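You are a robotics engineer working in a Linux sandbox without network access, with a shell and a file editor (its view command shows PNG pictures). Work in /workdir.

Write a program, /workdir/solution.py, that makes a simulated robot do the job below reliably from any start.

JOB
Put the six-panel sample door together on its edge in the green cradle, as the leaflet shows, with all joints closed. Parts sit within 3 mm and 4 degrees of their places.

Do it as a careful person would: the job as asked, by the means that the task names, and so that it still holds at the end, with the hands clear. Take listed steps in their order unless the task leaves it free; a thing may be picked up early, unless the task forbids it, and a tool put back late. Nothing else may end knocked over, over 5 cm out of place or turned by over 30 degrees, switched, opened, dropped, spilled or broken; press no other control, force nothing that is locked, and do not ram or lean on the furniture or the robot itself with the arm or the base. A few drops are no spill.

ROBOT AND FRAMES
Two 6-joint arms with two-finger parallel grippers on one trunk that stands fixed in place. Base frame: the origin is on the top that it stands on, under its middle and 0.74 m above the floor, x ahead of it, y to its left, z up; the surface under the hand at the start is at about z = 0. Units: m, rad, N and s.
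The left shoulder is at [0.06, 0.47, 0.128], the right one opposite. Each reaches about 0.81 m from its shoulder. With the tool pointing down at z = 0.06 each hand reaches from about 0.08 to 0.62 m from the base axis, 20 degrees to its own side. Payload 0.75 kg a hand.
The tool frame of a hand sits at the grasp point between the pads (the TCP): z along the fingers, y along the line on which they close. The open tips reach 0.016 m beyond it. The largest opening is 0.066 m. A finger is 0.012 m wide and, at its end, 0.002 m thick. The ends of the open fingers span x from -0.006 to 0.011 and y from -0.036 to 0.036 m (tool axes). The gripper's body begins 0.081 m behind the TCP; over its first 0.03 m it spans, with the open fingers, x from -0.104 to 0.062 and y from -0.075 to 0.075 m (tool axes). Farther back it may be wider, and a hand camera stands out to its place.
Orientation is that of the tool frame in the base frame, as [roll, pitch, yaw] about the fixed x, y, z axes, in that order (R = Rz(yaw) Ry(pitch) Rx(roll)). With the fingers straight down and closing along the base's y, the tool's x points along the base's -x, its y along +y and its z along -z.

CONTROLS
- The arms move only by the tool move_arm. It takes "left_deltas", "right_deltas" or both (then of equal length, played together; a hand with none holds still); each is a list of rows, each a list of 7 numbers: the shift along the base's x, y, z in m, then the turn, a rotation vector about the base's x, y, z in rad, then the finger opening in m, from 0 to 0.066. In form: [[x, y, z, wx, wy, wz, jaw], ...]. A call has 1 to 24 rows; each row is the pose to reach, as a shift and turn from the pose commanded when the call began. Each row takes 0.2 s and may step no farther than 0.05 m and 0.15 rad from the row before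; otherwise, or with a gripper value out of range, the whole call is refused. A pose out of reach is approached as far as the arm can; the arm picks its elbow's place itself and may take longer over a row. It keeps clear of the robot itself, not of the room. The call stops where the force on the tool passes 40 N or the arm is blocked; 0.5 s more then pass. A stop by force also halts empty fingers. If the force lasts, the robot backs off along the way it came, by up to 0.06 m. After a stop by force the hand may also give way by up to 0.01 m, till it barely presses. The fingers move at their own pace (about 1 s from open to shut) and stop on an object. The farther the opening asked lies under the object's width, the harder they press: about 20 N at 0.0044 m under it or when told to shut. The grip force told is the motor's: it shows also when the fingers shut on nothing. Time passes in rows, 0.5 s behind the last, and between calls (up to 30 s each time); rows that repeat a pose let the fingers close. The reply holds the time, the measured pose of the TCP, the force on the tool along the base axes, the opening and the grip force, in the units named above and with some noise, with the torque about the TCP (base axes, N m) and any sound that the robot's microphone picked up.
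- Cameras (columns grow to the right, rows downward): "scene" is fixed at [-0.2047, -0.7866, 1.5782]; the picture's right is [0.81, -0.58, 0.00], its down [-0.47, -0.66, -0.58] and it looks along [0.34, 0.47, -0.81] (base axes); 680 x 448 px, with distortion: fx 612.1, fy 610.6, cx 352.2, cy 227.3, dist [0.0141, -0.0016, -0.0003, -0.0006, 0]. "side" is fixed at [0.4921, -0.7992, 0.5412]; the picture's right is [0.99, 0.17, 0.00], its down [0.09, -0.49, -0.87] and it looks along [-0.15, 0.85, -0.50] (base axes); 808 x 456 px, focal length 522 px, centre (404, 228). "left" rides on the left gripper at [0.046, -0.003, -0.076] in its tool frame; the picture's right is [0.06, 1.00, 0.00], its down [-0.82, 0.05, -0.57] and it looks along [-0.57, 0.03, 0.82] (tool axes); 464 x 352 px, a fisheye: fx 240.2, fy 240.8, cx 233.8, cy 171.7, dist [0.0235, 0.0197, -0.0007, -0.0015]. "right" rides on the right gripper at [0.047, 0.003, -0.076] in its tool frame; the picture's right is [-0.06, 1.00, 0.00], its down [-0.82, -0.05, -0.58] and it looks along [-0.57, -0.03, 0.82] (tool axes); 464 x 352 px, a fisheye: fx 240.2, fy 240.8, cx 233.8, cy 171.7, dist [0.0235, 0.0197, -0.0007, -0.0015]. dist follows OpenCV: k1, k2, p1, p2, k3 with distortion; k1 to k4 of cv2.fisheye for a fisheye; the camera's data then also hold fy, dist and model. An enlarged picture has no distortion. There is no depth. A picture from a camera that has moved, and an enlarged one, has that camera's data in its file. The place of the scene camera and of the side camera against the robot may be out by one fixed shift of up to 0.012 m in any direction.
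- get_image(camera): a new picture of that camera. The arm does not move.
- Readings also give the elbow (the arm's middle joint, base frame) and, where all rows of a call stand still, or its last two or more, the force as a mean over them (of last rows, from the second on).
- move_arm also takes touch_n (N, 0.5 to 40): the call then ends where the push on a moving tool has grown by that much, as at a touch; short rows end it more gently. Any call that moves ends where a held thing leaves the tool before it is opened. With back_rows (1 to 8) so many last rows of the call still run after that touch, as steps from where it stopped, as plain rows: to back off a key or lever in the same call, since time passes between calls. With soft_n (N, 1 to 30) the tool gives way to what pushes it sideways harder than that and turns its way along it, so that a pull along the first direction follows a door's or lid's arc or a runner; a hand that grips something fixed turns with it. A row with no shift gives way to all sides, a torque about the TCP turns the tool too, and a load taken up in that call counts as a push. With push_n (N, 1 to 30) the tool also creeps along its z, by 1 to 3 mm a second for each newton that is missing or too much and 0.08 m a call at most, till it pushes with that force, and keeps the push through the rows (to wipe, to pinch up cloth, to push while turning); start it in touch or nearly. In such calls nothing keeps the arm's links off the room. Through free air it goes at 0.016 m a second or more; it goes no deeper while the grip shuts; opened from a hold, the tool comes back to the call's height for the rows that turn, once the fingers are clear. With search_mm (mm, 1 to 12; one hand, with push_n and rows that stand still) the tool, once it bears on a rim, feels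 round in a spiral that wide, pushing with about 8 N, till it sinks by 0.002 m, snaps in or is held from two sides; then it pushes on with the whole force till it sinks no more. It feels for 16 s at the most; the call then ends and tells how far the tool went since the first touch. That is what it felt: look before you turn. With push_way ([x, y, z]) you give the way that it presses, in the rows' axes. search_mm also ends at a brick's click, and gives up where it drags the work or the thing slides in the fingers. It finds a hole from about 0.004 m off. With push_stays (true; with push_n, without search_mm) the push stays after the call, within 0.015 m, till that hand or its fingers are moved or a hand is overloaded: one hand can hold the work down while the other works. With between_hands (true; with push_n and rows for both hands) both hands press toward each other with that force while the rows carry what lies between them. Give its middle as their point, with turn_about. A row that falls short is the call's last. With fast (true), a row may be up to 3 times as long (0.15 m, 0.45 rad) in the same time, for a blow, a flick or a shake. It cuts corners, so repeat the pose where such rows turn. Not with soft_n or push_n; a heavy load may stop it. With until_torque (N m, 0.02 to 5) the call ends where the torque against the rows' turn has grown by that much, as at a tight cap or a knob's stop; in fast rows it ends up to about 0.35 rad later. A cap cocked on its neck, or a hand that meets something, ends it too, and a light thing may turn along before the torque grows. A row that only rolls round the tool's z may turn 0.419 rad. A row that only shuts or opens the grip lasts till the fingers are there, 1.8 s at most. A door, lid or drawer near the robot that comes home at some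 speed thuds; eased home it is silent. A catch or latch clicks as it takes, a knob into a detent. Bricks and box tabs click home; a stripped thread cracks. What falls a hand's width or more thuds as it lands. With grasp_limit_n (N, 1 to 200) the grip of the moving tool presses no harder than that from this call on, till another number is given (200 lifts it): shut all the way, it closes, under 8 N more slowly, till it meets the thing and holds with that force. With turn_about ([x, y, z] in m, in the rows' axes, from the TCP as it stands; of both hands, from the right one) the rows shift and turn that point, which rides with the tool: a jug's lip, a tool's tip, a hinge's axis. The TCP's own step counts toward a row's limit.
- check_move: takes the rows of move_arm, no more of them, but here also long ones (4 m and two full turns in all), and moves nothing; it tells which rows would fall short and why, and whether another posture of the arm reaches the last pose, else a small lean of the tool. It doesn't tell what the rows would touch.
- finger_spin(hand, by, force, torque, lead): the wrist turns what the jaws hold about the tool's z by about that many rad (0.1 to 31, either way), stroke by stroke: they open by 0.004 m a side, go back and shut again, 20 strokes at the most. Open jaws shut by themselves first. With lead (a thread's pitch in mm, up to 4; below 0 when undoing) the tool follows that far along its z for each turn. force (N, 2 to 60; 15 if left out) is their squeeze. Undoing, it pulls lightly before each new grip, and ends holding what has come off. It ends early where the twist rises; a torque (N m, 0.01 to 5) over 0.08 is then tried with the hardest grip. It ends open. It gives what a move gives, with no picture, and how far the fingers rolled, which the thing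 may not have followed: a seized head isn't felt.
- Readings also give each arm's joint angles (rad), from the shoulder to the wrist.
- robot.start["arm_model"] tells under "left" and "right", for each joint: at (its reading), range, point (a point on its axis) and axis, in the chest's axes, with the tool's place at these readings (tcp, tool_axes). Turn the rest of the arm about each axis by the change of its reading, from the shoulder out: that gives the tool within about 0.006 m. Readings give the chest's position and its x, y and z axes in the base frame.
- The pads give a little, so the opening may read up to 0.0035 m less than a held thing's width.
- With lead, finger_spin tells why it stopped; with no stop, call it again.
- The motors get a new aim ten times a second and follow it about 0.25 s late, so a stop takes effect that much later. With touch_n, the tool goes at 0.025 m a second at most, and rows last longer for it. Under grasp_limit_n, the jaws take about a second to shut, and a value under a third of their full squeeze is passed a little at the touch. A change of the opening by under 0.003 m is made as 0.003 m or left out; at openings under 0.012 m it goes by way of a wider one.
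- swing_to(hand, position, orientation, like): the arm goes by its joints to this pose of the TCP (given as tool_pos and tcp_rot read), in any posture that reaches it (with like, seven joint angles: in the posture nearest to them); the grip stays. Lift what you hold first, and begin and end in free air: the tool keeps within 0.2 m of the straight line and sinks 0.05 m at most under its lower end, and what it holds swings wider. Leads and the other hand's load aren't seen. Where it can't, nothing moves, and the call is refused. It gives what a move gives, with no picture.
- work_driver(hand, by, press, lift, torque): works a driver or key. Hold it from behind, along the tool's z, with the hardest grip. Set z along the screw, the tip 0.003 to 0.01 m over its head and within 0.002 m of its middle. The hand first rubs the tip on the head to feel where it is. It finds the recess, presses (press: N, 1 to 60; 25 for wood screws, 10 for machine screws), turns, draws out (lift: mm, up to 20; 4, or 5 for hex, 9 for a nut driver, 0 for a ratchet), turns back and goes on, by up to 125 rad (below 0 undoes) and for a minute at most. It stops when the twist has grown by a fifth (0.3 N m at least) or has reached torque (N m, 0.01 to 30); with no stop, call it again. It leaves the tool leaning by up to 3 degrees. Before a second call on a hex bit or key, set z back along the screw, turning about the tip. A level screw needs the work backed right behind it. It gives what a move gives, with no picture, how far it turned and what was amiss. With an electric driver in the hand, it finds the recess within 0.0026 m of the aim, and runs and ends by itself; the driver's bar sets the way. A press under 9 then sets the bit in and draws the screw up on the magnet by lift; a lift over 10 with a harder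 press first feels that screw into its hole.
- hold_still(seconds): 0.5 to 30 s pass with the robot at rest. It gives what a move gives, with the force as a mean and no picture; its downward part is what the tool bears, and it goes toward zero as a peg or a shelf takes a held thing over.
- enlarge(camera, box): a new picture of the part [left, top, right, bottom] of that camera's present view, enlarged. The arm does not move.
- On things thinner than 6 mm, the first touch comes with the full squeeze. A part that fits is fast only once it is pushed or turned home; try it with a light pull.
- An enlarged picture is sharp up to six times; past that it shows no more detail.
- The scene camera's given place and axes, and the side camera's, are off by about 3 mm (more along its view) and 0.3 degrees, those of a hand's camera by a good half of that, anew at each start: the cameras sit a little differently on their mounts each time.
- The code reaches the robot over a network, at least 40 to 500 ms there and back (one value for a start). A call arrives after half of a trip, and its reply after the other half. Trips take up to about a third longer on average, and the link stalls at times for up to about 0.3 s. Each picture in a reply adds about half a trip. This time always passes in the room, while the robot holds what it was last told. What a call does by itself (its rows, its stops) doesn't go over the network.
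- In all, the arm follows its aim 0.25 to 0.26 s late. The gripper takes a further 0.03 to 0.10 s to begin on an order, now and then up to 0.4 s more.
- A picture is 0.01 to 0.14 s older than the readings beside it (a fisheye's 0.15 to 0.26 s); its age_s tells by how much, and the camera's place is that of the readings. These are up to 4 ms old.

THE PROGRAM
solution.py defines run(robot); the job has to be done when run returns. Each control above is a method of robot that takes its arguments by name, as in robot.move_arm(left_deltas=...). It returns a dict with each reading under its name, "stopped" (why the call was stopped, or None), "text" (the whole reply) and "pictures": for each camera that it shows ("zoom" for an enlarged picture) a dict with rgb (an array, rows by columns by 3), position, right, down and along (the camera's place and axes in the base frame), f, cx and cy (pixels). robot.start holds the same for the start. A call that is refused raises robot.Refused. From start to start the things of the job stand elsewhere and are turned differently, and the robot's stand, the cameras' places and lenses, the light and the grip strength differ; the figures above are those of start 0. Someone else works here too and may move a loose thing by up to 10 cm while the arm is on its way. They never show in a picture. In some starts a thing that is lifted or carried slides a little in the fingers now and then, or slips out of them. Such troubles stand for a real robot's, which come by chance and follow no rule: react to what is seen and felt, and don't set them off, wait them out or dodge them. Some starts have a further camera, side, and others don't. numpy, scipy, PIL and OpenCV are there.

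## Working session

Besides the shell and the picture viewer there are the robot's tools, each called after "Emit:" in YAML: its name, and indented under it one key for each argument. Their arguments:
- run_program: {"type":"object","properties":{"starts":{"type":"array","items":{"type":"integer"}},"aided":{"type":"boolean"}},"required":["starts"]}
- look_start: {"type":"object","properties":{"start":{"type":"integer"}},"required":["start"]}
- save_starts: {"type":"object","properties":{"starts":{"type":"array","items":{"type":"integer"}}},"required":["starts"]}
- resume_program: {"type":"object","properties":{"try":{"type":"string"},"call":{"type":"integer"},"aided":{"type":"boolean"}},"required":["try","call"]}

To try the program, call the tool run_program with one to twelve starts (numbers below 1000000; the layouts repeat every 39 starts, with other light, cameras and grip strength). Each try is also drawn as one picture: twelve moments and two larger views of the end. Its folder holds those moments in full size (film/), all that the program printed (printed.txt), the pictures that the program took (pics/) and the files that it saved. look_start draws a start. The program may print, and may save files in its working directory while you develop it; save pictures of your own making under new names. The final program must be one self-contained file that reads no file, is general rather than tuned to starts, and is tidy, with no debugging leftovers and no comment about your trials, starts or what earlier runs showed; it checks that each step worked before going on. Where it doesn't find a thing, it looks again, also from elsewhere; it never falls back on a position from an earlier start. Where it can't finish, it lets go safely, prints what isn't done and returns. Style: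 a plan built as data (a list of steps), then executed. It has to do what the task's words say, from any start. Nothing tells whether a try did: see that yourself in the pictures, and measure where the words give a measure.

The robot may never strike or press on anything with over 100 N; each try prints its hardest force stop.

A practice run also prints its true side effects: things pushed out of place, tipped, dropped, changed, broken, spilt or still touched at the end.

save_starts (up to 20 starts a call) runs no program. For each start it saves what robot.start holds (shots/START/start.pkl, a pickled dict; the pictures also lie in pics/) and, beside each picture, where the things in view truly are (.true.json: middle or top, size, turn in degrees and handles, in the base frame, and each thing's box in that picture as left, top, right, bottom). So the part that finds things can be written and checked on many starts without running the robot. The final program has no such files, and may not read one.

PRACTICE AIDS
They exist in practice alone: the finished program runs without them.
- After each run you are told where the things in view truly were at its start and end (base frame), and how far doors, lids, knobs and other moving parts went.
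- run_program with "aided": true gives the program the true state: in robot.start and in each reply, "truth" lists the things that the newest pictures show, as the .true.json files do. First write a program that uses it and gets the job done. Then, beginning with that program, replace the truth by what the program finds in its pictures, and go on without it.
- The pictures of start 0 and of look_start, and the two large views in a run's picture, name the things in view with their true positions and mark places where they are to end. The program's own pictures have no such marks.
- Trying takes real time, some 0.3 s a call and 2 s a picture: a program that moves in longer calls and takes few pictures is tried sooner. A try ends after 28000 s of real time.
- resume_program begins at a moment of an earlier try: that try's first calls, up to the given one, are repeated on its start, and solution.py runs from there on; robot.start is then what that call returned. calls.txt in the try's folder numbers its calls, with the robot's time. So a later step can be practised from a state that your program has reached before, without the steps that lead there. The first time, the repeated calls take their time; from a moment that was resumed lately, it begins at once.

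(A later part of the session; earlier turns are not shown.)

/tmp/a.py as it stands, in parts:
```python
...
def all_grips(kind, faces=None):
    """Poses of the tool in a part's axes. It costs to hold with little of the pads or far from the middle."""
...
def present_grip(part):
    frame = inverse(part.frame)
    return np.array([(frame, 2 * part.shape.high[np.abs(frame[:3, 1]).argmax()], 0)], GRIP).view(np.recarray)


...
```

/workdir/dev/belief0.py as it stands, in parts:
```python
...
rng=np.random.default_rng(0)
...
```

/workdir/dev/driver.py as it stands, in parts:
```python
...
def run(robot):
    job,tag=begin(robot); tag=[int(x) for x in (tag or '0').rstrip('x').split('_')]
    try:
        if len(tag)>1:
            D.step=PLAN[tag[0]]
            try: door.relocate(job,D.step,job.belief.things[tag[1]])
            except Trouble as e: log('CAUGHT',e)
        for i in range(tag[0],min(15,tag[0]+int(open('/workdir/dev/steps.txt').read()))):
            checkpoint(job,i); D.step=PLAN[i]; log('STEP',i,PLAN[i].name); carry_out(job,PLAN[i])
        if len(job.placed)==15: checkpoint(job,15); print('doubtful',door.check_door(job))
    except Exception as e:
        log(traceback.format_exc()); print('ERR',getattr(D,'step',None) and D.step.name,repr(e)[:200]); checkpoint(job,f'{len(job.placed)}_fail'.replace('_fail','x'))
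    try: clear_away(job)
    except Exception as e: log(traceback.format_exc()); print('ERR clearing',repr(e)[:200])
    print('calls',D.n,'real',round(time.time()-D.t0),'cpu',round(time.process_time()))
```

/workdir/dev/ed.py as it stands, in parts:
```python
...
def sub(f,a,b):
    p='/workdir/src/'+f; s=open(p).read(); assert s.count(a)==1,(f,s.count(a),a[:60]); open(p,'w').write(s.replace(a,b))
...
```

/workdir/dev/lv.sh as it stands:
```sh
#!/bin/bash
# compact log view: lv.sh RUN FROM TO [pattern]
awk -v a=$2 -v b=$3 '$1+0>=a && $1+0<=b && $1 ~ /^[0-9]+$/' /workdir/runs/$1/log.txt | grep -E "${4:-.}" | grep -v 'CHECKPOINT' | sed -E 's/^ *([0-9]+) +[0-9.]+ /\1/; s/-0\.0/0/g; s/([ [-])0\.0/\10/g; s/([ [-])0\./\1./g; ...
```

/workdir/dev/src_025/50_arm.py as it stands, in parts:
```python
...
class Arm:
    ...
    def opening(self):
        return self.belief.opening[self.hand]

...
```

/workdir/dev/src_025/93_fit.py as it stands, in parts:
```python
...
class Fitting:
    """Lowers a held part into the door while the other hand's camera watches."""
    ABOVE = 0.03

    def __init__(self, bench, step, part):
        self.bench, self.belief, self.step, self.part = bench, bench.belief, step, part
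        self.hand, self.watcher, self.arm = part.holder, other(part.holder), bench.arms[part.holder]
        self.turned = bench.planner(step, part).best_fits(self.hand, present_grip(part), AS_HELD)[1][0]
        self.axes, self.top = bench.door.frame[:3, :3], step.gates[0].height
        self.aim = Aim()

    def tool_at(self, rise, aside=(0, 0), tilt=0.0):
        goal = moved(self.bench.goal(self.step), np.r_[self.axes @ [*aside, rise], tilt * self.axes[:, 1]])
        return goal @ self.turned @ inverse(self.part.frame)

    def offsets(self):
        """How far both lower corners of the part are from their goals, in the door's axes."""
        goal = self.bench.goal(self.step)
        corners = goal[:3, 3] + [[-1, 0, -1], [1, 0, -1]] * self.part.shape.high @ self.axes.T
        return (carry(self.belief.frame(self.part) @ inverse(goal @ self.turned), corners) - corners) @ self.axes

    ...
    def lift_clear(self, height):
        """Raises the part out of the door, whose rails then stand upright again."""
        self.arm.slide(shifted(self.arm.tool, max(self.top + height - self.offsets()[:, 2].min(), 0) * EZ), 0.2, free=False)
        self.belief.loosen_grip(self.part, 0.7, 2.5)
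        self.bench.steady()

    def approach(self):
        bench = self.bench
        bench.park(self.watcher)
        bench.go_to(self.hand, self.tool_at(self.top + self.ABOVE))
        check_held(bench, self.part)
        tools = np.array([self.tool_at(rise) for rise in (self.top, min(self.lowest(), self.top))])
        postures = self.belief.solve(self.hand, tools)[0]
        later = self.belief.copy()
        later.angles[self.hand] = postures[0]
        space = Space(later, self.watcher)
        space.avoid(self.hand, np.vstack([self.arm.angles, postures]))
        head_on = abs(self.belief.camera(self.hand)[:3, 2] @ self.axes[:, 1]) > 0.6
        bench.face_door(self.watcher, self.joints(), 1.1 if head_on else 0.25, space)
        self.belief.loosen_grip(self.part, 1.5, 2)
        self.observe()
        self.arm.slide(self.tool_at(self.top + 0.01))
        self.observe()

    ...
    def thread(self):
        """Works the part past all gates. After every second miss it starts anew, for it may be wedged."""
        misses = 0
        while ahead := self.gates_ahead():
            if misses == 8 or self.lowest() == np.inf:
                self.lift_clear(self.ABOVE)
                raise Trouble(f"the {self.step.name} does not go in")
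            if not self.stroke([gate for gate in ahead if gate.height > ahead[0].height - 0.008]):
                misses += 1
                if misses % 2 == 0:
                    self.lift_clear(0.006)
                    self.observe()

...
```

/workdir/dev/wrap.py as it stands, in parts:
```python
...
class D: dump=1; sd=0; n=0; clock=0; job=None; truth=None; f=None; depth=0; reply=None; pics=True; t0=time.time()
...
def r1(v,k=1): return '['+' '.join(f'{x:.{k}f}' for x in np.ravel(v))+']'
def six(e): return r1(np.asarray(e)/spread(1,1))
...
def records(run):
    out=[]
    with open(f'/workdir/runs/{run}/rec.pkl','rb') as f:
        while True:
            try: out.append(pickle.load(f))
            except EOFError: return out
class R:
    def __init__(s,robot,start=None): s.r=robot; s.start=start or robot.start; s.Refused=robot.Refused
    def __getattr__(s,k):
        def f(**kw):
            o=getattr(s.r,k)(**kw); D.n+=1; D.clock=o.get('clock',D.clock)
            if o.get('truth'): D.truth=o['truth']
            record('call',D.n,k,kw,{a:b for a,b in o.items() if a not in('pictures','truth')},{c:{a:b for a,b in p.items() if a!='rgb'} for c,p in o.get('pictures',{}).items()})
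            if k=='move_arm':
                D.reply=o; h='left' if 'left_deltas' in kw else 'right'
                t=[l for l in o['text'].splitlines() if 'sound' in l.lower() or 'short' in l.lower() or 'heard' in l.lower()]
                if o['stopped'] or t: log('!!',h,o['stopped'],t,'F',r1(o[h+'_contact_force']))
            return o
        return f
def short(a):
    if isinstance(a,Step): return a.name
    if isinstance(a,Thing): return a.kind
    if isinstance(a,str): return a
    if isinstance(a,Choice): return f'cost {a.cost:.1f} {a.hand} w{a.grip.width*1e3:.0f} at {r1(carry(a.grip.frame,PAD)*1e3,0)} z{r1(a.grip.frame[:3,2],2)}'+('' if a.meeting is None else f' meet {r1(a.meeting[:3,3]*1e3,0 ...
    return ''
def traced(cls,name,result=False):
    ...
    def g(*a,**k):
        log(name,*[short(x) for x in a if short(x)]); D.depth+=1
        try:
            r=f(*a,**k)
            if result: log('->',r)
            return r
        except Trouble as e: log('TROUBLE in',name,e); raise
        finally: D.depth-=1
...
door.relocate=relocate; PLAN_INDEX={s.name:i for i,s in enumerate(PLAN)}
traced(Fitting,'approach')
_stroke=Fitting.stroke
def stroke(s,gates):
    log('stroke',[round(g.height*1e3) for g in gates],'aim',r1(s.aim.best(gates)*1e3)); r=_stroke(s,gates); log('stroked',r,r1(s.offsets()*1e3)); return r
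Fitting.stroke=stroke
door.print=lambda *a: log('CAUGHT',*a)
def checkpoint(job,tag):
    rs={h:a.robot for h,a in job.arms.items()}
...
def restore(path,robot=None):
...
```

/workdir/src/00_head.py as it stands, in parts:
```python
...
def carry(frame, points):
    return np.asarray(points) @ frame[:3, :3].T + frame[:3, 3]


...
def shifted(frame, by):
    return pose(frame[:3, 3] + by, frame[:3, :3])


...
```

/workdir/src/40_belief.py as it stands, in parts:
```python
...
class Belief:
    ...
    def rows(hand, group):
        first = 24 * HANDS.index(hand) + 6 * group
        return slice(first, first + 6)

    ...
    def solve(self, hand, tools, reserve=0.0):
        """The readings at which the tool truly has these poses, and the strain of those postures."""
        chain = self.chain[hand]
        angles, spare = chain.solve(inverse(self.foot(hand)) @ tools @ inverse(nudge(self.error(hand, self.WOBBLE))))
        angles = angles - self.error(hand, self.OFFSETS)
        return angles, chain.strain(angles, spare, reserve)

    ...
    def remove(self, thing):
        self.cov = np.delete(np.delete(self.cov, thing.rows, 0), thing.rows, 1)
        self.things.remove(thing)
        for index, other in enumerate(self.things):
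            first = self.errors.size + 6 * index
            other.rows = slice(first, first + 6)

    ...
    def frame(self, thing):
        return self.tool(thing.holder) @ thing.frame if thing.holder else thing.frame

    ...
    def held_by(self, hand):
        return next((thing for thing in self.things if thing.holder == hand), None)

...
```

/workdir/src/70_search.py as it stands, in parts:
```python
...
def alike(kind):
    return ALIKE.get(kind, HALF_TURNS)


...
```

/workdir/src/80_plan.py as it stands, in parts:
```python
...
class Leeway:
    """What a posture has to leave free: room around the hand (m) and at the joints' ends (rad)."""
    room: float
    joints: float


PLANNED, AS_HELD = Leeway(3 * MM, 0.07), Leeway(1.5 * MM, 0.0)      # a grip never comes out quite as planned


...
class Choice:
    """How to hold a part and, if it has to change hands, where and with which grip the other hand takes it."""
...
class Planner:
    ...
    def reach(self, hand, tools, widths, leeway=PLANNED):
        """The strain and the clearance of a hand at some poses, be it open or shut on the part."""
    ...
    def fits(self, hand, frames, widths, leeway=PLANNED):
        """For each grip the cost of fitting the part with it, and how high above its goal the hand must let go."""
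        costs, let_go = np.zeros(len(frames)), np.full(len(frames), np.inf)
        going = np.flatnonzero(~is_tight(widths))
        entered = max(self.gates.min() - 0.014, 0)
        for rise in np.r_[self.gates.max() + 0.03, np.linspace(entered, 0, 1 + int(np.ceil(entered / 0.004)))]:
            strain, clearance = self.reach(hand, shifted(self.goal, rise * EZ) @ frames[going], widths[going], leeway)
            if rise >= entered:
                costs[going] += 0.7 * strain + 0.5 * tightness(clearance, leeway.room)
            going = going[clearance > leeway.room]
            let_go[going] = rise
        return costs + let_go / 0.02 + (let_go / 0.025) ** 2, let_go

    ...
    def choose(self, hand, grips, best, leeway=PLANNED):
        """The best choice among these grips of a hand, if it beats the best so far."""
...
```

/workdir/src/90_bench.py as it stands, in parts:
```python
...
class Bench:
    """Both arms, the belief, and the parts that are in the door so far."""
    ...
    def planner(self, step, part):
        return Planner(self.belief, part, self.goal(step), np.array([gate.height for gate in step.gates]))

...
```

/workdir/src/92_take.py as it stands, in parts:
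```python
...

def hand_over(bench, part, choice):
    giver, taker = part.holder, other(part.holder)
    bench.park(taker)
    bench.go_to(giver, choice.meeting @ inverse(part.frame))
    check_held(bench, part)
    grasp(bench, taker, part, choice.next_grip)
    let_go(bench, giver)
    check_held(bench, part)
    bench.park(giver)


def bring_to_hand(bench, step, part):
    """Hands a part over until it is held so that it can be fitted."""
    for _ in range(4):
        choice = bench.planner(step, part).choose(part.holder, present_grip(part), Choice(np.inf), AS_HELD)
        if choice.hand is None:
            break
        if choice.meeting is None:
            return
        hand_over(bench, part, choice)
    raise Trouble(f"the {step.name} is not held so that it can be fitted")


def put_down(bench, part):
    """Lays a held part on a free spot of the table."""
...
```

Emit:
resume_program:
  try: "025_start30"
  call: 213

```text
start 30: the program ran to its end; ended at 574 s after 110 calls; force stops 0; side effects: none; picture: runs/027_start30/film.png
truly, at the start (base frame, m): door stile middle [0.211, -0.006, 0.01], turned -84.0 degrees; door stile middle [0.312, -0.001, 0.01], turned -88.0 degrees; end rail middle [0.227, 0.273, 0.01], turned -107.0 degrees; middle rail middle [0.257, 0.406, 0.01], turned -90.0 degrees; middle rail middle [0.313, 0.351, 0.01], turned -90.0 degrees; end rail middle [0.268, 0.496, 0.01], turned -106.0 degrees; long muntin middle [0.51, 0.533, 0.012], turned 41.0 degrees; short muntin middle [0.412, 0.277, 0.012], turned -27.0 degrees; long muntin middle [0.498, 0.182, 0.012], turned -173.0 degrees; large door panel middle [0.294, -0.337, 0.042], turned -99.0 degrees; small door panel middle [0.199, -0.321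, 0.042], turned -99.0 degrees; large door panel middle [0.247, -0.329, 0.042], turned -99.0 degrees; large door panel middle [0.441, -0.349, 0.042], turned -75.0 degrees; small door panel middle [0.487, -0.336, 0.042], turned -75.0 degrees; large door panel middle [0.394, -0.362, 0.042], turned -75.0 degrees; panel rest middle [0.247, -0.329, 0.01], turned -99.0 degrees
truly, at the end (base frame, m): door stile middle [0.211, -0.006, 0.01], turned -84.0 degrees; door stile middle [0.403, 0.021, 0.028], turned -90.0 degrees; end rail middle [0.403, 0.203, 0.107], turned -89.0 degrees; middle rail middle [0.403, 0.065, 0.107], turned -90.0 degrees; middle rail middle [0.403, -0.023, 0.107], turned -89.0 degrees; end rail middle [0.403, -0.161, 0.107], turned 89.0 degrees; long muntin middle [0.51, 0.533, 0.012], turned 41.0 degrees; short muntin middle [0.412, 0.277, 0.012], turned -27.0 degrees; long muntin middle [0.498, 0.182, 0.012], turned -173.0 degrees; large door panel middle [0.294, -0.337, 0.042], turned -99.0 degrees; small door panel middle [0.199, -0.321, 0.042], turned -99.0 degrees; large door panel middle [0.247, -0.329, 0.042], turned -99.0 degrees; large door panel middle [0.441, -0.349, 0.042], turned -75.0 degrees; small door panel middle [0.487, -0.336, 0.042], turned -75.0 degrees; large door panel middle [0.394, -0.362, 0.042], turned -75.0 degrees; panel rest middle [0.441, -0.349, 0.01], turned -75.0 degrees
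calls 323 real 397 cpu 10
```

Emit:
resume_program:
  try: "025_start9"
  call: 335

```text
start 9: the program ran to its end; ended at 806 s after 103 calls; force stops 0; side effects: none; picture: runs/028_start9/film.png
truly, at the start (base frame, m): door stile middle [0.202, -0.011, 0.01], turned -79.0 degrees; door stile middle [0.321, -0.047, 0.01], turned -94.0 degrees; end rail middle [0.271, 0.241, 0.01], turned -88.0 degrees; middle rail middle [0.292, 0.361, 0.01], turned -95.0 degrees; middle rail middle [0.321, 0.3, 0.01], turned -88.0 degrees; end rail middle [0.279, 0.441, 0.01], turned -80.0 degrees; long muntin middle [0.499, 0.148, 0.012], turned 61.0 degrees; short muntin middle [0.6, 0.378, 0.012], turned -84.0 degrees; long muntin middle [0.491, 0.309, 0.012], turned -41.0 degrees; large door panel middle [0.337, -0.336, 0.042], turned -87.0 degrees; small door panel middle [0.241, -0.341, 0.042], turned -87.0 degrees; large door panel middle [0.289, -0.338, 0.042], turned -87.0 degrees; large door panel middle [0.547, -0.357, 0.042], turned -67.0 degrees; small door panel middle [0.592, -0.339, 0.042], turned -67.0 degrees; large door panel middle [0.503, -0.376, 0.042], turned -67.0 degrees; panel rest middle [0.289, -0.338, 0.01], turned -87.0 degrees
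truly, at the end (base frame, m): door stile middle [0.202, -0.011, 0.01], turned -79.0 degrees; door stile middle [0.403, -0.031, 0.028], turned -90.0 degrees; end rail middle [0.403, -0.212, 0.107], turned 88.0 degrees; middle rail middle [0.404, 0.013, 0.107], turned -90.0 degrees; middle rail middle [0.404, -0.075, 0.107], turned -90.0 degrees; end rail middle [0.403, 0.152, 0.107], turned -89.0 degrees; long muntin middle [0.499, 0.148, 0.012], turned 61.0 degrees; short muntin middle [0.6, 0.378, 0.012], turned -84.0 degrees; long muntin middle [0.491, 0.309, 0.012], turned -41.0 degrees; large door panel middle [0.403, 0.081, 0.069], turned 90.0 degrees; small door panel middle [0.242, -0.342, 0.042], turned -87.0 degrees; large door panel middle [0.289, -0.339, 0.042], turned -87.0 degrees; large door panel middle [0.547, -0.358, 0.042], turned -68.0 degrees; small door panel middle [0.314, -0.468, 0.032], turned -173.0 degrees; large door panel middle [0.262, -0.282, 0.049], turned 32.0 degrees; panel rest middle [0.288, -0.339, 0.01], turned -87.0 degrees
ERR lower middle panel Trouble('the lower middle panel is not held so that it can be fitted')
calls 438 real 531 cpu 40
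```

```bash
cd /workdir; W=150 bash dev/lv.sh 026_start29 172 215 | head -50; echo; W=150 bash dev/lv.sh 028_start9 335 440 'STEP|LOST|FOUND|find|survey|track|CAUGHT|pick|hand_over|shove|!!|TROUBLE|put_down' | head -70
```

```text
172STEP 2 left middle rail
172find_groove middle rail
172find_groove middle rail
172shove middle rail
174 see l dT [1.4 .3] 
175 jaw l 0 -> 0 F 14.0
176 settle 0 .7 [-.1 -1.3 .3 -.4 0 .1] -> [-.1 -1.3 .3 -.4 0 .1]
177 push l lag [.7 -1.6 .4 -.3 -.2 0] F [1.0 .6 -.5] 
178 push l lag [-.1 .4 1.1 .1 -.1 -.1] F [-.8 1.4 -1.0] 
179 push l lag [.5 1.0 .3 0 .2 0] F [.2 -1.2 -.2] 
179LOST middle rail [366 304 10]
179relocate left middle rail middle rail
180 jaw l 66 -> 66.1 F .1
181 jaw r 66 -> 66.1 F 0
187 track_down
193FOUND middle rail [363 308 10] up [03 -1.00 00]
193find_groove middle rail
193find_groove middle rail
193pick middle rail cost .8 left w32 at [0 -2 0] z[00 .98 .17]
193 grasp left middle rail
194 jaw l 66 -> 66.1 F 0
196 see l dT [.6 .1] 
197 jaw l 44 -> 44.1 F .1
199 see l dT [.2 .1] 
201 settle 2 .2 [.7 .8 6.1 -.3 -.2 -.1] -> [.3 0 .1 -.1 .1 -.1]
202 push l lag [.4 -.2 .2 0 -.1 0] F [-1.0 .6 -.5] 
203 see l dT [.2 .1] 
203 settle 0 .5 [.6 -.1 .3 -.3 0 0] -> [.6 -.1 .3 -.3 0 0]
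204 jaw l 0 -> 31.3 F 27.4
205 push l lag [.2 -.5 -.9 -.1 .2 -.1] F [1.1 .5 -1.2] 
206 see l *middle:9 dT [.2 .1] slip [.6 -.2 -.5 -.3 -.5 .3] 
206approach
209 see l leafle:6 *middle:9 dT [.4 .2] slip [.1 .2 1.0 -.3 .3 -.2] off [.6 4.8 50.7 -.5 0 .7]
211 see r *middle:9 dT [.8 .2] slip [.4 .1 -1.2 .2 .3 .1] off [.2 3.0 50.6 -.8 .1 .4]
212 see l *middle:9 dT [.8 .1] slip [-.5 0 1.0 -.1 0 -.1] off [0 3.3 50.9 -.9 -.1 .6]
214 see r *middle:9 dT [.2 0] slip [-.1 0 0 .1 .1 0] off [0 1.5 31.9 .1 -.1 -.1]
215 see l *middle:9 dT [.4 .2] slip [0 0 -.1 -.1 .1 0] off [.4 1.4 32.1 .2 -.1 0]
215stroke [20, 13] aim [0 0]

335LOST large panel [291 -141 404]
344 track_down
350FOUND large panel [272 -285 46] up [-.36 -.26 -.90]
350STEP 5 lower left panel
350find_groove large panel
350find_groove large panel
350find_groove large panel
350find_groove large panel
350pick large panel cost 14.6 right w14 at [-18 0 5] z[.64 00 -.77] meet [238 -7 174] next w14 at [18 -0 -9] z[.50 00 .87]
363hand_over large panel cost 13.8 right w14 at [-19 -1 5] z[.67 01 -.74] meet [206 -73 173] next w14 at [18 -0 -9] z[.50 00 .87]
407STEP 6 lower middle panel
407find_groove small panel
407find_groove small panel
407pick small panel cost 17.4 right w14 at [-12 0 9] z[-.50 00 -.87]
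430CAUGHT lower middle panel: the lower middle panel does not go in
430CAUGHT lower middle panel: the lower middle panel is not held so that it can be fitted
430CAUGHT lower middle panel: the lower middle panel is not held so that it can be fitted
430CAUGHT lower middle panel: the lower middle panel is not held so that it can be fitted
430CAUGHT lower middle panel: the lower middle panel is not held so that it can be fitted
430CAUGHT lower middle panel: the lower middle panel is not held so that it can be fitted
430CAUGHT lower middle panel: the lower middle panel is not held so that it can be fitted
430CAUGHT lower middle panel: the lower middle panel is not held so that it can be fitted
430CAUGHT lower middle panel: the lower middle panel is not held so that it can be fitted
430CAUGHT lower middle panel: the lower middle panel is not held so that it can be fitted
430put_down small panel
```

```bash
cd /workdir; W=170 bash dev/lv.sh 028_start9 407 440 | grep -v 'not held' | head -50; ls runs/028_start9/ck
```

```text
407 see r dT [.9 .2] off [-.4 .1 -.8 0 0 .2]
407 -> True
407STEP 6 lower middle panel
407find_groove small panel
407find_groove small panel
407pick small panel cost 17.4 right w14 at [-12 0 9] z[-.50 00 -.87]
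407 grasp right small panel
408 jaw r 66 -> 66.0 F 0
410 see r dT [4.0 .4] 
411 jaw r 26 -> 25.8 F .1
413 see r dT [2.2 .4] 
414 settle 1 .5 [-1.6 1.9 2.6 -.4 .3 .1] -> [-.9 -.3 -.4 -.1 .2 .1]
415 push r lag [-.7 -.7 -1.2 -.2 .2 -.1] F [-1.4 -1.8 -.8] 
416 see r dT [1.4 .2] 
416 settle 0 .7 [-1.0 -.1 -.5 .1 .2 0] -> [-1.0 -.1 -.5 .1 .2 0]
417 jaw r 0 -> 12.8 F 33.0
418 push r lag [.8 .6 .4 .1 -.1 .2] F [1.8 1.0 .8] 
419 see r *smallp:9 dT [.8 .2] slip [-.6 -.5 .1 .1 .5 .3] 
419approach
422 see r *smallp:9 dT [3.5 .9] slip [-.2 0 1.4 .2 1.8 .1] off [-6.6 -.3 172.2 -1.0 2.3 -.4]
425 see l leafle:6 *smallp:8 dT [1.7 .6] slip [4.5 .3 -3.7 -.2 6.4 -.3] off [-10.3 1.1 179.4 -.4 8.9 -.2]
426 see r *smallp:8 dT [1.1 .1] slip [-1.2 .3 .5 -.3 0 .6] off [-10.2 1.4 179.3 -.4 8.9 -.9]
428 see l leafle:5 *smallp:8 dT [.5 .1] slip [.2 -.1 -.2 .3 .3 0] off [.3 .5 159.7 -.2 .1 0]
429 see r *smallp:8 dT [1.0 .3] slip [-.3 .1 .2 -.4 -.2 -.2] off [.1 -.2 159.7 .4 .2 .1]
430push r lag [-.5 0 -4.1 -.2 .3 .2] F [1.1 .7 -.8] off [2.5 -1.3 177.3 .1 -.5 .3]
430CAUGHT lower middle panel: the lower middle panel does not go in
430Traceback (most recent call last):
430put_down small panel
434 see r *smallp:9 dT [2.1 .4] slip [-1.7 -.3 1.0 0 5.2 .1] 
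435 push r lag [1.7 .2 1.9 0 0 .3] F [.9 .3 8.6] 
435 let_go right
436 jaw r 25 -> 24.8 F 0
437 push r lag [-1.3 -1.5 -1.0 -.1 0 .2] F [.4 -.7 -1.0] 
5.pkl
5_4_335.pkl
6.pkl
6x.pkl
```

```bash
cd /workdir; cat > /tmp/t.py <<'EOF'
import sys; sys.path.insert(0,'/workdir/dev')
from wrap import *
job=restore('/workdir/runs/028_start9/ck/6x.pkl'); B=job.belief; step=PLAN[6]; part=B.held_by('right'); P=job.planner(step,part); g=present_grip(part)
print(r1(carry(g.frame[0],PAD)*1e3),r1(g.frame[0][:3,2],2))
for T in alike(part.kind):
    for rise in (.1825,.118,.08,.05):
        tool=shifted(P.goal,rise*EZ)@T@g.frame; a,s=B.solve('right',tool); print(r1(tool[0][:3,2],2),r1(tool[0][:3,0],1),rise,r1(a[0],2),r1(s),r1(P.reach('right',tool,g.width,AS_HELD)[1]*1e3))
for i in range(3):
    t0=time.time(); c=P.choose('right',g,Choice(np.inf),AS_HELD); print(short(c) if c.hand else None,time.time()-t0)
for h in HANDS:
    G=all_grips(part.kind); c,l=P.fits(h,G.frame,G.width); o=np.argsort(c+G.cost)
    print(h,np.isfinite(c).sum(),len(G),[(r1(G.frame[i][:3,2],1),r1(carry(G.frame[i],PAD)*1e3,0),round(c[i]+G.cost[i],1),round(l[i]*1e3)) for i in o[[0,5,20,40]]])
EOF
python /tmp/t.py
```

```text
[-8.6 -0.1 5.9] [-0.36 -0.00 -0.93]
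[-0.01 0.36 -0.93] [-0.0 0.9 0.4] 0.1825 [0.82 0.80 0.21 0.24 1.89 2.46] [inf] [-1000.0]
[-0.01 0.36 -0.93] [-0.0 0.9 0.4] 0.118 [0.82 0.59 0.82 0.23 1.50 2.36] [0.9] [15.5]
[-0.01 0.36 -0.93] [-0.0 0.9 0.4] 0.08 [0.82 0.58 0.98 0.24 1.36 2.33] [0.5] [3.7]
[-0.01 0.36 -0.93] [-0.0 0.9 0.4] 0.05 [0.82 0.58 1.07 0.25 1.27 2.30] [0.3] [-3.3]
[0.01 -0.36 -0.93] [0.0 -0.9 0.4] 0.1825 [0.98 0.88 0.21 -0.29 2.35 -0.80] [inf] [-1000.0]
[0.01 -0.36 -0.93] [0.0 -0.9 0.4] 0.118 [0.98 0.97 0.21 -0.27 2.27 -0.77] [inf] [-1000.0]
[0.01 -0.36 -0.93] [0.0 -0.9 0.4] 0.08 [0.98 1.02 0.21 -0.26 2.22 -0.75] [inf] [-1000.0]
[0.01 -0.36 -0.93] [0.0 -0.9 0.4] 0.05 [0.98 1.06 0.21 -0.25 2.18 -0.74] [inf] [-1000.0]
[0.00 0.36 0.93] [0.0 0.9 -0.4] 0.1825 [0.83 0.97 1.28 2.87 2.00 -2.56] [inf] [-1000.0]
[0.00 0.36 0.93] [0.0 0.9 -0.4] 0.118 [0.83 1.13 1.20 2.86 2.07 -2.58] [inf] [-1000.0]
[0.00 0.36 0.93] [0.0 0.9 -0.4] 0.08 [0.83 1.24 1.12 2.86 2.10 -2.59] [inf] [-1000.0]
[0.00 0.36 0.93] [0.0 0.9 -0.4] 0.05 [0.83 1.33 1.04 2.86 2.11 -2.59] [inf] [-1000.0]
[-0.00 -0.36 0.93] [-0.0 -0.9 -0.4] 0.1825 [0.98 1.48 0.21 -2.94 2.00 0.62] [inf] [-1000.0]
[-0.00 -0.36 0.93] [-0.0 -0.9 -0.4] 0.118 [0.98 1.58 0.21 -2.93 2.10 0.65] [inf] [-1000.0]
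[-0.00 -0.36 0.93] [-0.0 -0.9 -0.4] 0.08 [0.98 1.64 0.21 -2.92 2.16 0.66] [inf] [-1000.0]
[-0.00 -0.36 0.93] [-0.0 -0.9 -0.4] 0.05 [0.98 1.68 0.21 -2.92 2.20 0.67] [inf] [-1000.0]
None 1.5302832126617432
None 0.1662592887878418
None 0.16592836380004883
left 115 1800 [('[0.6 0.0 -0.8]', '[0 0 9]', np.float64(19.4), 91), ('[0.8 0.0 -0.6]', '[12 0 9]', np.float64(21.1), 95), ('[0.8 0.0 -0.6]', '[0 0 5]', np.float64(23.1), 103), ('[0.6 0.0 -0.8]', '[12 0 -9]', np.float64(24.8), 103)]
right 172 1800 [('[-0.5 0.0 -0.9]', '[-12 0 9]', np.float64(16.6), 79), ('[-0.5 0.0 -0.9]', '[0 0 9]', np.float64(18.0), 87), ('[-0.5 0.0 -0.9]', '[6 0 9]', np.float64(19.3), 91), ('[-0.6 0.0 -0.8]', '[0 0 4]', np.float64(21.0), 99)]
```

```bash
cd /workdir; grep -h '!!' runs/025*/log.txt | cut -c1-170 | head; cat > /tmp/e.py <<'EOF'
import sys; sys.path.insert(0,'/workdir/dev')
from ed import *
sub('80_plan.py','''    """What a posture has to leave free: room around the hand (m) and at the joints' ends (rad)."""
    room: float
    joints: float


PLANNED, AS_HELD = Leeway(3 * MM, 0.07), Leeway(1.5 * MM, 0.0)      # a grip never comes out quite as planned
''','''    """What has to be left free: room around the hand (m), at the joints' ends (rad) and above the door (m)."""
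    room: float
    joints: float
    above: float


PLANNED, AS_HELD = Leeway(3 * MM, 0.07, 0.03), Leeway(1.5 * MM, 0.0, 0.01)      # no grip comes out quite as planned
''')
sub('80_plan.py','np.r_[self.gates.max() + 0.03, np.linspace','np.r_[self.gates.max() + leeway.above, np.linspace')
sub('93_fit.py','''watches."""
    ABOVE = 0.03
''','''watches."""
''')
sub('93_fit.py','''    def offsets(self):''','''    def headroom(self):
        """How far above the door the arm can hold the part."""
        heights = np.linspace(AS_HELD.above, PLANNED.above, 5)
        strain = self.belief.solve(self.hand, np.array([self.tool_at(self.top + height) for height in heights]))[1]
        return heights[np.isfinite(strain)].max(initial=heights[0])

    def offsets(self):''')
sub('93_fit.py','self.tool_at(self.top + self.ABOVE))','self.tool_at(self.top + self.headroom()))')
sub('93_fit.py','self.lift_clear(self.ABOVE)','self.lift_clear(self.headroom())')
sub('92_take.py','''    """Hands a part over until it is held so that it can be fitted."""''','''    """Hands a part over until it is held so that it can be fitted. Failing that, lays it down to be taken anew."""''')
sub('92_take.py','''        hand_over(bench, part, choice)
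    raise''','''        hand_over(bench, part, choice)
    put_down(bench, part)
    raise''')
EOF
python /tmp/e.py
python - <<'EOF'
p='/workdir/dev/wrap.py'; s=open(p).read()
s=s.replace("""            o=getattr(s.r,k)(**kw); D.n+=1;""","""            fake=k=='move_arm' and drop_now(kw)
            o=getattr(s.r,k)(**kw); D.n+=1
            if fake: o=dict(o,stopped='the held thing left the tool (TEST)')
            D.n+=0;""")
s=s.replace("class R:","""def drop_now(kw):
    \"\"\"practice only: opens the jaws somewhere in a carry, to exercise the recovery\"\"\"
    h='left' if 'left_deltas' in kw else 'right'; rows=kw[h+'_deltas']; st=getattr(D,'step',None)
    if not (D.job and st and st.name in getattr(D,'drops',()) and D.job.belief.held_by(h) and rows[0][6]==0 and len(rows)>8 and getattr(D,'carrying',0)): return False
    if D.rng.random()<0.35: return False
    k=int(D.rng.integers(1,len(rows)-5)); w=min(D.job.belief.opening[h]+.016,.066)
    kw[h+'_deltas']=rows[:k]+[rows[k][:6]+[w],rows[k+1][:6]+[w]]+[rows[k+1][:6]+[w]]*2+[rows[k+1][:6]+[0.]]*2; D.drops.remove(st.name); return True
class R:""")
s=s.replace("traced(Fitting,'approach')","""traced(Fitting,'approach')
_go=Bench.go
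def go(b,*a):
    D.carrying=1
    try: return _go(b,*a)
    finally: D.carrying=0
Bench.go=go""")
open(p,'w').write(s)
p='/workdir/dev/driver.py'; s=open(p).read()
s=s.replace("    try:\n        if len(tag)>1:","""    cfg=eval(open('/workdir/dev/drops.txt').read()); D.rng=np.random.default_rng([cfg['seed'],int(abs(robot.start['left_tool_pos'][0])*1e4),int(abs(robot.start['right_tool_pos'][1])*1e4)])
    D.drops=[s.name for s,p in zip(PLAN,cfg['p']) if D.rng.random()<p]
    try:
        if len(tag)>1:""")
open(p,'w').write(s)
EOF
echo "dict(seed=1,p=[0]*15)" > dev/drops.txt; cp dev/driver.py solution.py; python dev/names.py
printf '%s\n' /workdir/runs/028_start9/ck/6x.pkl /workdir/runs/025_start4/ck/9_17_532.pkl /workdir/runs/023_start11/ck/9.pkl > dev/resume.txt; echo 9 > dev/steps.txt; sed -n 1,3p runs/028_start9/calls.txt; tail -2 runs/028_start9/calls.txt
```

```text
 160  309.3  !! left stopped in row 7 (left hand): the held thing left the tool; the commanded pose is now the measured one [] F [-0.3 0.6 -0.9]
 560 1030.3  !! right stopped in row 4 (right hand): the held thing left the tool; the commanded pose is now the measured one ['heard: thud'] F [0.0 0.3 0.6]
 134  271.3  !! left stopped in row 8 (left hand): the held thing left the tool; the commanded pose is now the measured one [] F [-0.3 -0.5 -1.3]
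 376  726.6  !! right None ['heard: thud'] F [-1.4 0.3 -1.4]
 413  793.1  !! right None ['heard: thud'] F [-1.1 -1.5 -1.0]
 172  309.6  !! left stopped in row 17 (left hand): the held thing left the tool; the commanded pose is now the measured one ['heard: thud, thud'] F [-0.1 0.2 -0.4]
 472  789.0  !! right None ['heard: thud'] F [0.8 2.3 1.0]
 532  887.2  !! left stopped in row 15 (left hand): the held thing left the tool; the commanded pose is now the measured one ['heard: thud'] F [0.8 -0.3 1.2]
 335  596.9  !! right stopped in row 14 (right hand): the held thing left the tool; the commanded pose is now the measured one ['heard: thud'] F [-0.2 -0.3 0.4]
unused []
unused methods []
lines 2541 long 15
1 2.4 s move_arm
2 5.0 s move_arm
3 5.0 s enlarge
437 804.1 s move_arm
438 806.2 s move_arm
```

Emit:
resume_program:
  try: "028_start9"
  call: 430

```text
start 9: the program ran to its end; ended at 2352 s after 858 calls; force stops 0; side effects: none; picture: runs/029_start9/film.png
truly, at the start (base frame, m): door stile middle [0.202, -0.011, 0.01], turned -79.0 degrees; door stile middle [0.321, -0.047, 0.01], turned -94.0 degrees; end rail middle [0.271, 0.241, 0.01], turned -88.0 degrees; middle rail middle [0.292, 0.361, 0.01], turned -95.0 degrees; middle rail middle [0.321, 0.3, 0.01], turned -88.0 degrees; end rail middle [0.279, 0.441, 0.01], turned -80.0 degrees; long muntin middle [0.499, 0.148, 0.012], turned 61.0 degrees; short muntin middle [0.6, 0.378, 0.012], turned -84.0 degrees; long muntin middle [0.491, 0.309, 0.012], turned -41.0 degrees; large door panel middle [0.337, -0.336, 0.042], turned -87.0 degrees; small door panel middle [0.241, -0.341, 0.042], turned -87.0 degrees; large door panel middle [0.289, -0.338, 0.042], turned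 -87.0 degrees; large door panel middle [0.547, -0.357, 0.042], turned -67.0 degrees; small door panel middle [0.592, -0.339, 0.042], turned -67.0 degrees; large door panel middle [0.503, -0.376, 0.042], turned -67.0 degrees; panel rest middle [0.289, -0.338, 0.01], turned -87.0 degrees
truly, at the end (base frame, m): door stile middle [0.202, -0.011, 0.01], turned -79.0 degrees; door stile middle [0.403, -0.03, 0.028], turned -90.0 degrees; end rail middle [0.403, -0.212, 0.107], turned 90.0 degrees; middle rail middle [0.403, 0.012, 0.107], turned -91.0 degrees; middle rail middle [0.403, -0.075, 0.107], turned -90.0 degrees; end rail middle [0.405, 0.155, 0.108], turned -90.0 degrees; long muntin middle [0.499, 0.148, 0.012], turned 61.0 degrees; short muntin middle [0.6, 0.378, 0.012], turned -84.0 degrees; long muntin middle [0.406, 0.069, 0.144], turned -93.0 degrees; large door panel middle [0.404, 0.084, 0.102], turned 87.0 degrees; small door panel middle [0.243, -0.343, 0.042], turned -89.0 degrees; large door panel middle [0.403, -0.143, 0.069], turned -90.0 degrees; large door panel middle [0.55, -0.356, 0.042], turned -69.0 degrees; small door panel middle [0.402, -0.031, 0.069], turned 90.0 degrees; large door panel middle [0.228, -0.244, 0.013], turned 15.0 degrees; panel rest middle [0.291, -0.338, 0.01], turned -89.0 degrees
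ERR left muntin Lost('the long muntin is not where it was')
calls 1288 real 1353 cpu 193
```

Emit:
resume_program:
  try: "025_start4"
  call: 532

```text
start 4: the program ran to its end; ended at 3098 s after 1057 calls; force stops 0; side effects: none; picture: runs/030_start4/film.png
truly, at the start (base frame, m): door stile middle [0.213, -0.022, 0.01], turned -80.0 degrees; door stile middle [0.32, 0.024, 0.01], turned -93.0 degrees; end rail middle [0.285, 0.273, 0.01], turned -87.0 degrees; middle rail middle [0.305, 0.44, 0.01], turned -81.0 degrees; middle rail middle [0.266, 0.351, 0.01], turned -95.0 degrees; end rail middle [0.286, 0.527, 0.01], turned -90.0 degrees; long muntin middle [0.498, 0.295, 0.012], turned -105.0 degrees; short muntin middle [0.446, 0.475, 0.012], turned -179.0 degrees; long muntin middle [0.589, 0.311, 0.012], turned 120.0 degrees; large door panel middle [0.347, -0.338, 0.042], turned -82.0 degrees; small door panel middle [0.252, -0.351, 0.042], turned -82.0 degrees; large door panel middle [0.299, -0.344, 0.042], turned -82.0 degrees; large door panel middle [0.495, -0.33, 0.042], turned -65.0 degrees; small door panel middle [0.539, -0.31, 0.042], turned -65.0 degrees; large door panel middle [0.452, -0.351, 0.042], turned -65.0 degrees; panel rest middle [0.299, -0.344, 0.01], turned -82.0 degrees
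truly, at the end (base frame, m): door stile middle [0.404, 0.02, 0.186], turned -90.0 degrees; door stile middle [0.403, 0.02, 0.028], turned -90.0 degrees; end rail middle [0.403, 0.202, 0.107], turned -90.0 degrees; middle rail middle [0.403, 0.064, 0.107], turned -90.0 degrees; middle rail middle [0.403, -0.024, 0.107], turned -90.0 degrees; end rail middle [0.403, -0.162, 0.107], turned 90.0 degrees; long muntin middle [0.403, 0.132, 0.107], turned -90.0 degrees; short muntin middle [0.403, 0.02, 0.107], turned 90.0 degrees; long muntin middle [0.403, -0.092, 0.107], turned -90.0 degrees; large door panel middle [0.403, 0.132, 0.069], turned -90.0 degrees; small door panel middle [0.403, 0.019, 0.069], turned -90.0 degrees; large door panel middle [0.403, -0.092, 0.144], turned -90.0 degrees; large door panel middle [0.403, -0.093, 0.069], turned 90.0 degrees; small door panel middle [0.403, 0.021, 0.144], turned 90.0 degrees; large door panel middle [0.403, 0.133, 0.144], turned 90.0 degrees; panel rest middle [0.298, -0.344, 0.01], turned -82.0 degrees
doubtful []
calls 1589 real 2064 cpu 204
```

```bash
cd /workdir; python dev/top.py '029*'; python dev/top.py '030*'; W=150 bash dev/lv.sh 029_start9 430 1300 'STEP|LOST|FOUND|find_in|survey|CAUGHT|pick |shove|!!|put_down|False' | head -70
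```

```text
029_start9  |6@430 <nohold@438>Pr<lost e small panel@441>RPr<lost e small panel@468>RPr<lost e small panel@497>RPr<lost e small panel@525>RPr<lost e small panel@553>RRRRPr<lost e small panel@654>RPrH.. |7@739 Pr<lost e large panel@753>RPr...........<nogo@883>... |8@921 Pl...<unseated@979><lost e long muntin@979>RPl<lost e long muntin@1005>RPl...<unseated@1078><lost e long muntin@1078>RPl..<unseated@1141><lost e long muntin@1141>RPl<lost e long muntin@1167>RPl<lost e long muntin@1191>RPl<lost e long muntin@1215>RPl<lost e long muntin@1239>RPl<lost e long muntin@1262>RPl<lost e long muntin@1286> end@1286
030_start4 R |9@558 RRPl<lost e long muntin@607>RPl.. |10@664 PlH.. |11@729 Pr<DROP@743><lost e large panel@743>RPrH.. |12@815 Pr.. |13@853 RRRRR<nopick@966>RRRRR<nopick@1081>RRRRR<nopick@1200>RRRRR<nopick@1313>RRRRR<nopick@1430>RPrH.. |14@1516 PlH.. end@1588
430STEP 6 lower middle panel
430put_down small panel
438CAUGHT lower middle panel: the lower middle panel is not held so that it can be fitted
438pick small panel cost 17.1 right w14 at [-6 0 9] z[-.50 00 -.87]
441 TROUBLE in pick the small panel is not where it was
441CAUGHT lower middle panel: the small panel is not where it was
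441LOST small panel [167 -186 35]
454FOUND small panel [262 -240 13] up [01 .94 .33]
454pick small panel cost 20.1 right w14 at [-6 0 9] z[.50 00 -.87]
468 TROUBLE in pick the small panel is not where it was
468CAUGHT lower middle panel: the small panel is not where it was
468LOST small panel [252 -338 45]
481FOUND small panel [118 -171 9] up [02 1.00 01]
481pick small panel cost 29.8 right w64 at [-12 4 0] z[.34 -.94 00] meet [207 -52 125] next w14 at [6 0 -9] z[-.77 00 .64]
497 TROUBLE in pick the small panel is not where it was
497CAUGHT lower middle panel: the small panel is not where it was
497LOST small panel [122 -170 8]
509FOUND small panel [120 -167 8] up [00 1.00 00]
509pick small panel cost 31.1 right w64 at [12 4 0] z[-.17 -.98 00] meet [256 4 120] next w14 at [-6 -0 -9] z[.87 00 .50]
525 TROUBLE in pick the small panel is not where it was
525CAUGHT lower middle panel: the small panel is not where it was
525LOST small panel [122 -168 7]
537FOUND small panel [121 -169 8] up [00 1.00 00]
537pick small panel cost 31.2 right w64 at [-12 4 0] z[.17 -.98 00] meet [265 11 119] next w14 at [11 -0 9] z[-.77 00 -.64]
553 TROUBLE in pick the small panel is not where it was
553CAUGHT lower middle panel: the small panel is not where it was
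553LOST small panel [121 -169 7]
565FOUND small panel [122 -170 8] up [00 1.00 00]
565shove small panel
575LOST small panel [96 -201 8]
588FOUND small panel [104 -191 8] up [00 1.00 00]
588shove small panel
598LOST small panel [66 -179 8]
613FOUND small panel [69 -181 9] up [01 1.00 00]
613shove small panel
625LOST small panel [-51 -175 9]
638FOUND small panel [-19 -209 10] up [01 -1.00 01]
638pick small panel cost 37.5 right w64 at [6 -4 0] z[-.34 .94 00] meet [263 -41 121] next w14 at [-12 -0 -9] z[.77 00 .64]
654 TROUBLE in pick the small panel is not where it was
654CAUGHT lower middle panel: the small panel is not where it was
654LOST small panel [-23 -191 8]
667FOUND small panel [-21 -189 9] up [01 -1.00 01]
667pick small panel cost 37.4 right w64 at [12 -4 0] z[-.17 .98 00] meet [220 -22 123] next w14 at [-12 0 9] z[.77 00 -.64]
739STEP 7 lower right panel
739pick large panel cost 6.5 right w14 at [-18 0 5] z[-.17 00 -.98]
753 TROUBLE in pick the large panel is not where it was
753CAUGHT lower right panel: the large panel is not where it was
753LOST large panel [281 -297 28]
767FOUND large panel [238 -244 13] up [00 -.94 -.33]
767pick large panel cost 6.4 right w14 at [18 0 5] z[.17 00 -.98]
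804stroked False [-4.7 5.5 133.1 -4.7 3.1 132.1]
813stroked False [-3.2 3.7 132.9 -3.3 1.5 132.3]
822stroked False [-4.4 2.7 153.2 -4.4 1.5 152.7]
831stroked False [-4.7 3.1 153.1 -4.7 1.8 151.6]
840stroked False [-3.5 2.6 153.0 -3.5 1.5 151.2]
855stroked False [-1.7 4.1 132.9 -1.8 3.0 132.0]
870stroked False [-2.8 4.4 133.2 -2.8 3.8 132.1]
879stroked False [-3.3 4.6 133.3 -3.3 3.8 132.2]
883CAUGHT lower right panel: the lower right panel does not go in
898stroked False [-3.1 1.2 153.0 -3.1 .4 151.5]
921STEP 8 left muntin
921pick long muntin cost 2.4 left w20 at [0 0 4] z[-.17 00 -.98]
957stroked False [.4 -.1 65.6 .4 -.7 66.1]
979 -> False
979CAUGHT left muntin: the long muntin is not where it was
979LOST long muntin [413 82 110]
981 find_in_door left muntin
992FOUND long muntin [414 68 141] up [-.78 01 -.62]
992pick long muntin cost 2.3 left w24 at [0 0 0] z[.17 -.98 00]
1005 TROUBLE in pick the long muntin is not where it was
```

```bash
cd /workdir; W=150 bash dev/lv.sh 029_start9 430 553 | grep -v -E 'TROUBLE|find_groove|track|relocate' | head -64; cat dev/ov.py; ls runs/029_start9/ov | sed -n 1,24p | tr '\n' ' '
```

```text
430STEP 6 lower middle panel
430put_down small panel
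435 see r2 *smallp:7 dT [1.1 .1] slip [7.1 -.5 -3.6 -.2 19.8 -.3] 
436 push r lag [1.1 12.5 2.5 -.4 -.7 -.8] F [-.2 .8 8.8] 
436 let_go right
437 jaw r 25 -> 24.8 F 0
438 push r lag [.2 8.4 -4.1 -1.4 -.2 -.6] F [1.5 .8 .4] 
438CAUGHT lower middle panel: the lower middle panel is not held so that it can be fitted
438pick small panel cost 17.1 right w14 at [-6 0 9] z[-.50 00 -.87]
438 grasp right small panel
439 jaw r 66 -> 65.6 F 0
441 see r rest:5 smallp:0 largep:5 dT [.5 .1] 
441CAUGHT lower middle panel: the small panel is not where it was
441LOST small panel [167 -186 35]
442 jaw l 66 -> 65.6 F .1
454FOUND small panel [262 -240 13] up [01 .94 .33]
454pick small panel cost 20.1 right w14 at [-6 0 9] z[.50 00 -.87]
454 grasp right small panel
455 jaw r 66 -> 65.6 F 0
458 see r largep:5 largep:4 dT [2.6 .4] 
459 jaw r 26 -> 25.6 F 0
461 see r smallp:6 dT [.9 .1] 
464 settle 3 5.1 [-.4 7.0 1.5 -1.6 0 -.8] -> [.6 9.6 -2.4 -1.5 -.3 -1.3]
465 push r lag [-1.0 9.1 -2.8 -1.1 -.2 -.6] F [-.3 0 -.9] 
466 see r smallp:6 dT [.6 0] 
467 jaw r 26 -> 25.6 F .1
468 push r lag [1.7 9.0 -2.0 -1.3 -.5 -1.0] F [1.3 -.1 -.7] 
468CAUGHT lower middle panel: the small panel is not where it was
468LOST small panel [252 -338 45]
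469 jaw r 66 -> 65.6 F 0
481FOUND small panel [118 -171 9] up [02 1.00 01]
481pick small panel cost 29.8 right w64 at [-12 4 0] z[.34 -.94 00] meet [207 -52 125] next w14 at [6 0 -9] z[-.77 00 .64]
481 grasp right small panel
482 jaw r 66 -> 65.6 F .1
484 see r largep:3 smallp:1 dT [1.4 .2] 
485 jaw r 76 -> 65.6 F .2
487 see r dT [.7 .2] 
490 settle 3 3.9 [-1.3 5.5 2.1 -1.3 .3 -.5] -> [0 6.3 -3.5 -2.0 .1 -.7]
490 straddle right small panel
491 push r lag [.6 9.3 -2.1 -.8 -.1 -.9] F [.9 .5 -.2] 
492 push r lag [.7 7.0 -1.8 -1.1 .1 -1.4] F [.5 .5 -.5] 
493 push r lag [.6 7.6 -2.6 -.9 -.3 -.6] F [.9 -.4 .3] 
494 push r lag [-.2 7.2 -2.3 -1.2 .1 -.9] F [.4 -1.3 -.5] 
495 see r dT [.8 .1] 
496 jaw r 76 -> 65.6 F .1
497 push r lag [.4 7.7 -2.9 -1.2 -.1 -.9] F [-1.6 -.1 -.4] 
497CAUGHT lower middle panel: the small panel is not where it was
497LOST small panel [122 -170 8]
509FOUND small panel [120 -167 8] up [00 1.00 00]
509pick small panel cost 31.1 right w64 at [12 4 0] z[-.17 -.98 00] meet [256 4 120] next w14 at [-6 -0 -9] z[.87 00 .50]
509 grasp right small panel
510 jaw r 66 -> 65.6 F .1
512 see r smallp:4 dT [1.6 .1] 
513 jaw r 76 -> 65.6 F .1
515 see r dT [.8 .1] 
518 settle 3 3.5 [2.6 8.0 .5 -1.2 -.5 -.8] -> [1.4 6.1 .4 -2.2 -.2 -.5]
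518 straddle right small panel
519 push r lag [.6 7.6 1.5 -.5 -.3 -.6] F [0 -1.8 .8] 
520 push r lag [.3 8.3 -1.4 -1.3 -.2 -.4] F [0 -1.8 1.6] 
521 push r lag [-.9 9.5 -1.9 -1.0 -.4 -.5] F [-.9 2.3 1.2] 
522 push r lag [.1 7.5 -1.9 -1.2 -.3 -.4] F [-.6 -.3 -.3] 
523 see r dT [.9 .1] 
524 jaw r 76 -> 65.6 F .1
525 push r lag [1.0 9.0 -3.7 -1.2 -.2 -.5] F [-.1 -.2 -.2] 
import sys,glob; sys.path.insert(0,'/workdir/dev')
from PIL import Image
d=sys.argv[1]; ns=eval(sys.argv[2]); cols=int(sys.argv[3]) if len(sys.argv)>3 else 4; sz=int(sys.argv[4]) if len(sys.argv)>4 else 400
d=glob.glob(f'/workdir/runs/{d}')[-1]
import os
ims=[Image.open(f).resize((sz,sz),Image.LANCZOS) for n in ns if os.path.exists(f:=f'{d}/ov/{n:04d}.jpg')]
S=Image.new('RGB',(sz*cols,sz*((len(ims)+cols-1)//cols)))
for k,m in enumerate(ims): S.paste(m,((k%cols)*sz,(k//cols)*sz))
S.save('/tmp/m.png')
0435.jpg 0441.jpg 0458.jpg 0461.jpg 0466.jpg 0484.jpg 0487.jpg 0495.jpg 0512.jpg 0515.jpg 0523.jpg 0540.jpg 0543.jpg 0551.jpg 0567.jpg 0590.jpg 0617.jpg 0641.jpg 0644.jpg 0652.jpg 0670.jpg 0673.jpg 0681.jpg 0690.jpg 
```

```bash
cd /workdir; cat > /tmp/t.py <<'EOF'
import sys; sys.path.insert(0,'/workdir/dev')
from wrap import *
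job=restore('/workdir/runs/028_start9/ck/6x.pkl'); B=job.belief
for run in ('028_start9','029_start9'):
  for r in records(run):
    if r[0]=='follow' and 426<r[1]<445:
        _,n,h,q0,c0,path,_,q1,*_=r; ch=B.chain[h]; print(run,n,h,six(gap(ch.tool(q1),ch.tool(path[-1]))),r1(ch.tool(q1)[:3,3]*1e3,0))
    if r[0]=='call' and 430<r[1]<435 and r[2]=='move_arm': print(r[1],[ (k,len(v)) for k,v in r[3].items()],[l for l in r[4]['text'].splitlines() if not l.startswith(('left','right','chest'))])
EOF
python /tmp/t.py; python dev/ov.py '029_start9' '[435,441,458,484,487,495,670,681]' 4 400
```

```text
028_start9 427 right [-0.2 -0.0 -3.9 -0.2 -0.0 -0.2] [405 -32 243]
028_start9 430 right [-0.5 0.0 -4.1 -0.2 0.3 0.2] [405 -32 261]
431 [('left_deltas', 24)] ['clock: 789.6']
432 [('left_deltas', 7)] ['clock: 791.5']
028_start9 432 left [2.7 -0.2 1.1 -0.1 -0.1 -0.1] [413 390 201]
433 [('right_deltas', 24)] ['clock: 797.1']
028_start9 433 right [1.5 0.1 2.6 0.2 -0.3 -0.2] [315 -468 95]
028_start9 435 right [1.7 0.2 1.9 0.0 0.0 0.3] [311 -469 51]
028_start9 437 right [-1.3 -1.5 -1.0 -0.1 0.0 0.2] [339 -467 153]
028_start9 438 right [1.6 1.0 0.3 0.2 -0.2 0.1] [351 -389 200]
431 [('left_deltas', 24)] ['clock: 776.5']
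432 [('left_deltas', 6)] ['clock: 778.3']
029_start9 432 left [1.4 1.5 1.0 0.0 -0.0 0.1] [411 392 201]
433 [('right_deltas', 24)] ['clock: 783.7']
434 [('right_deltas', 2)] ['clock: 784.7']
029_start9 434 right [1.1 11.0 -2.3 -1.5 -0.5 -0.5] [163 -194 92]
029_start9 436 right [1.1 12.5 2.5 -0.4 -0.7 -0.8] [162 -189 48]
029_start9 438 right [0.2 8.4 -4.1 -1.4 -0.2 -0.6] [162 -182 151]
029_start9 440 right [1.0 8.3 -2.1 -1.4 -0.2 -0.1] [177 -151 110]
029_start9 443 right [-1.0 8.9 -2.8 -0.2 1.1 -0.5] [152 -166 217]
```

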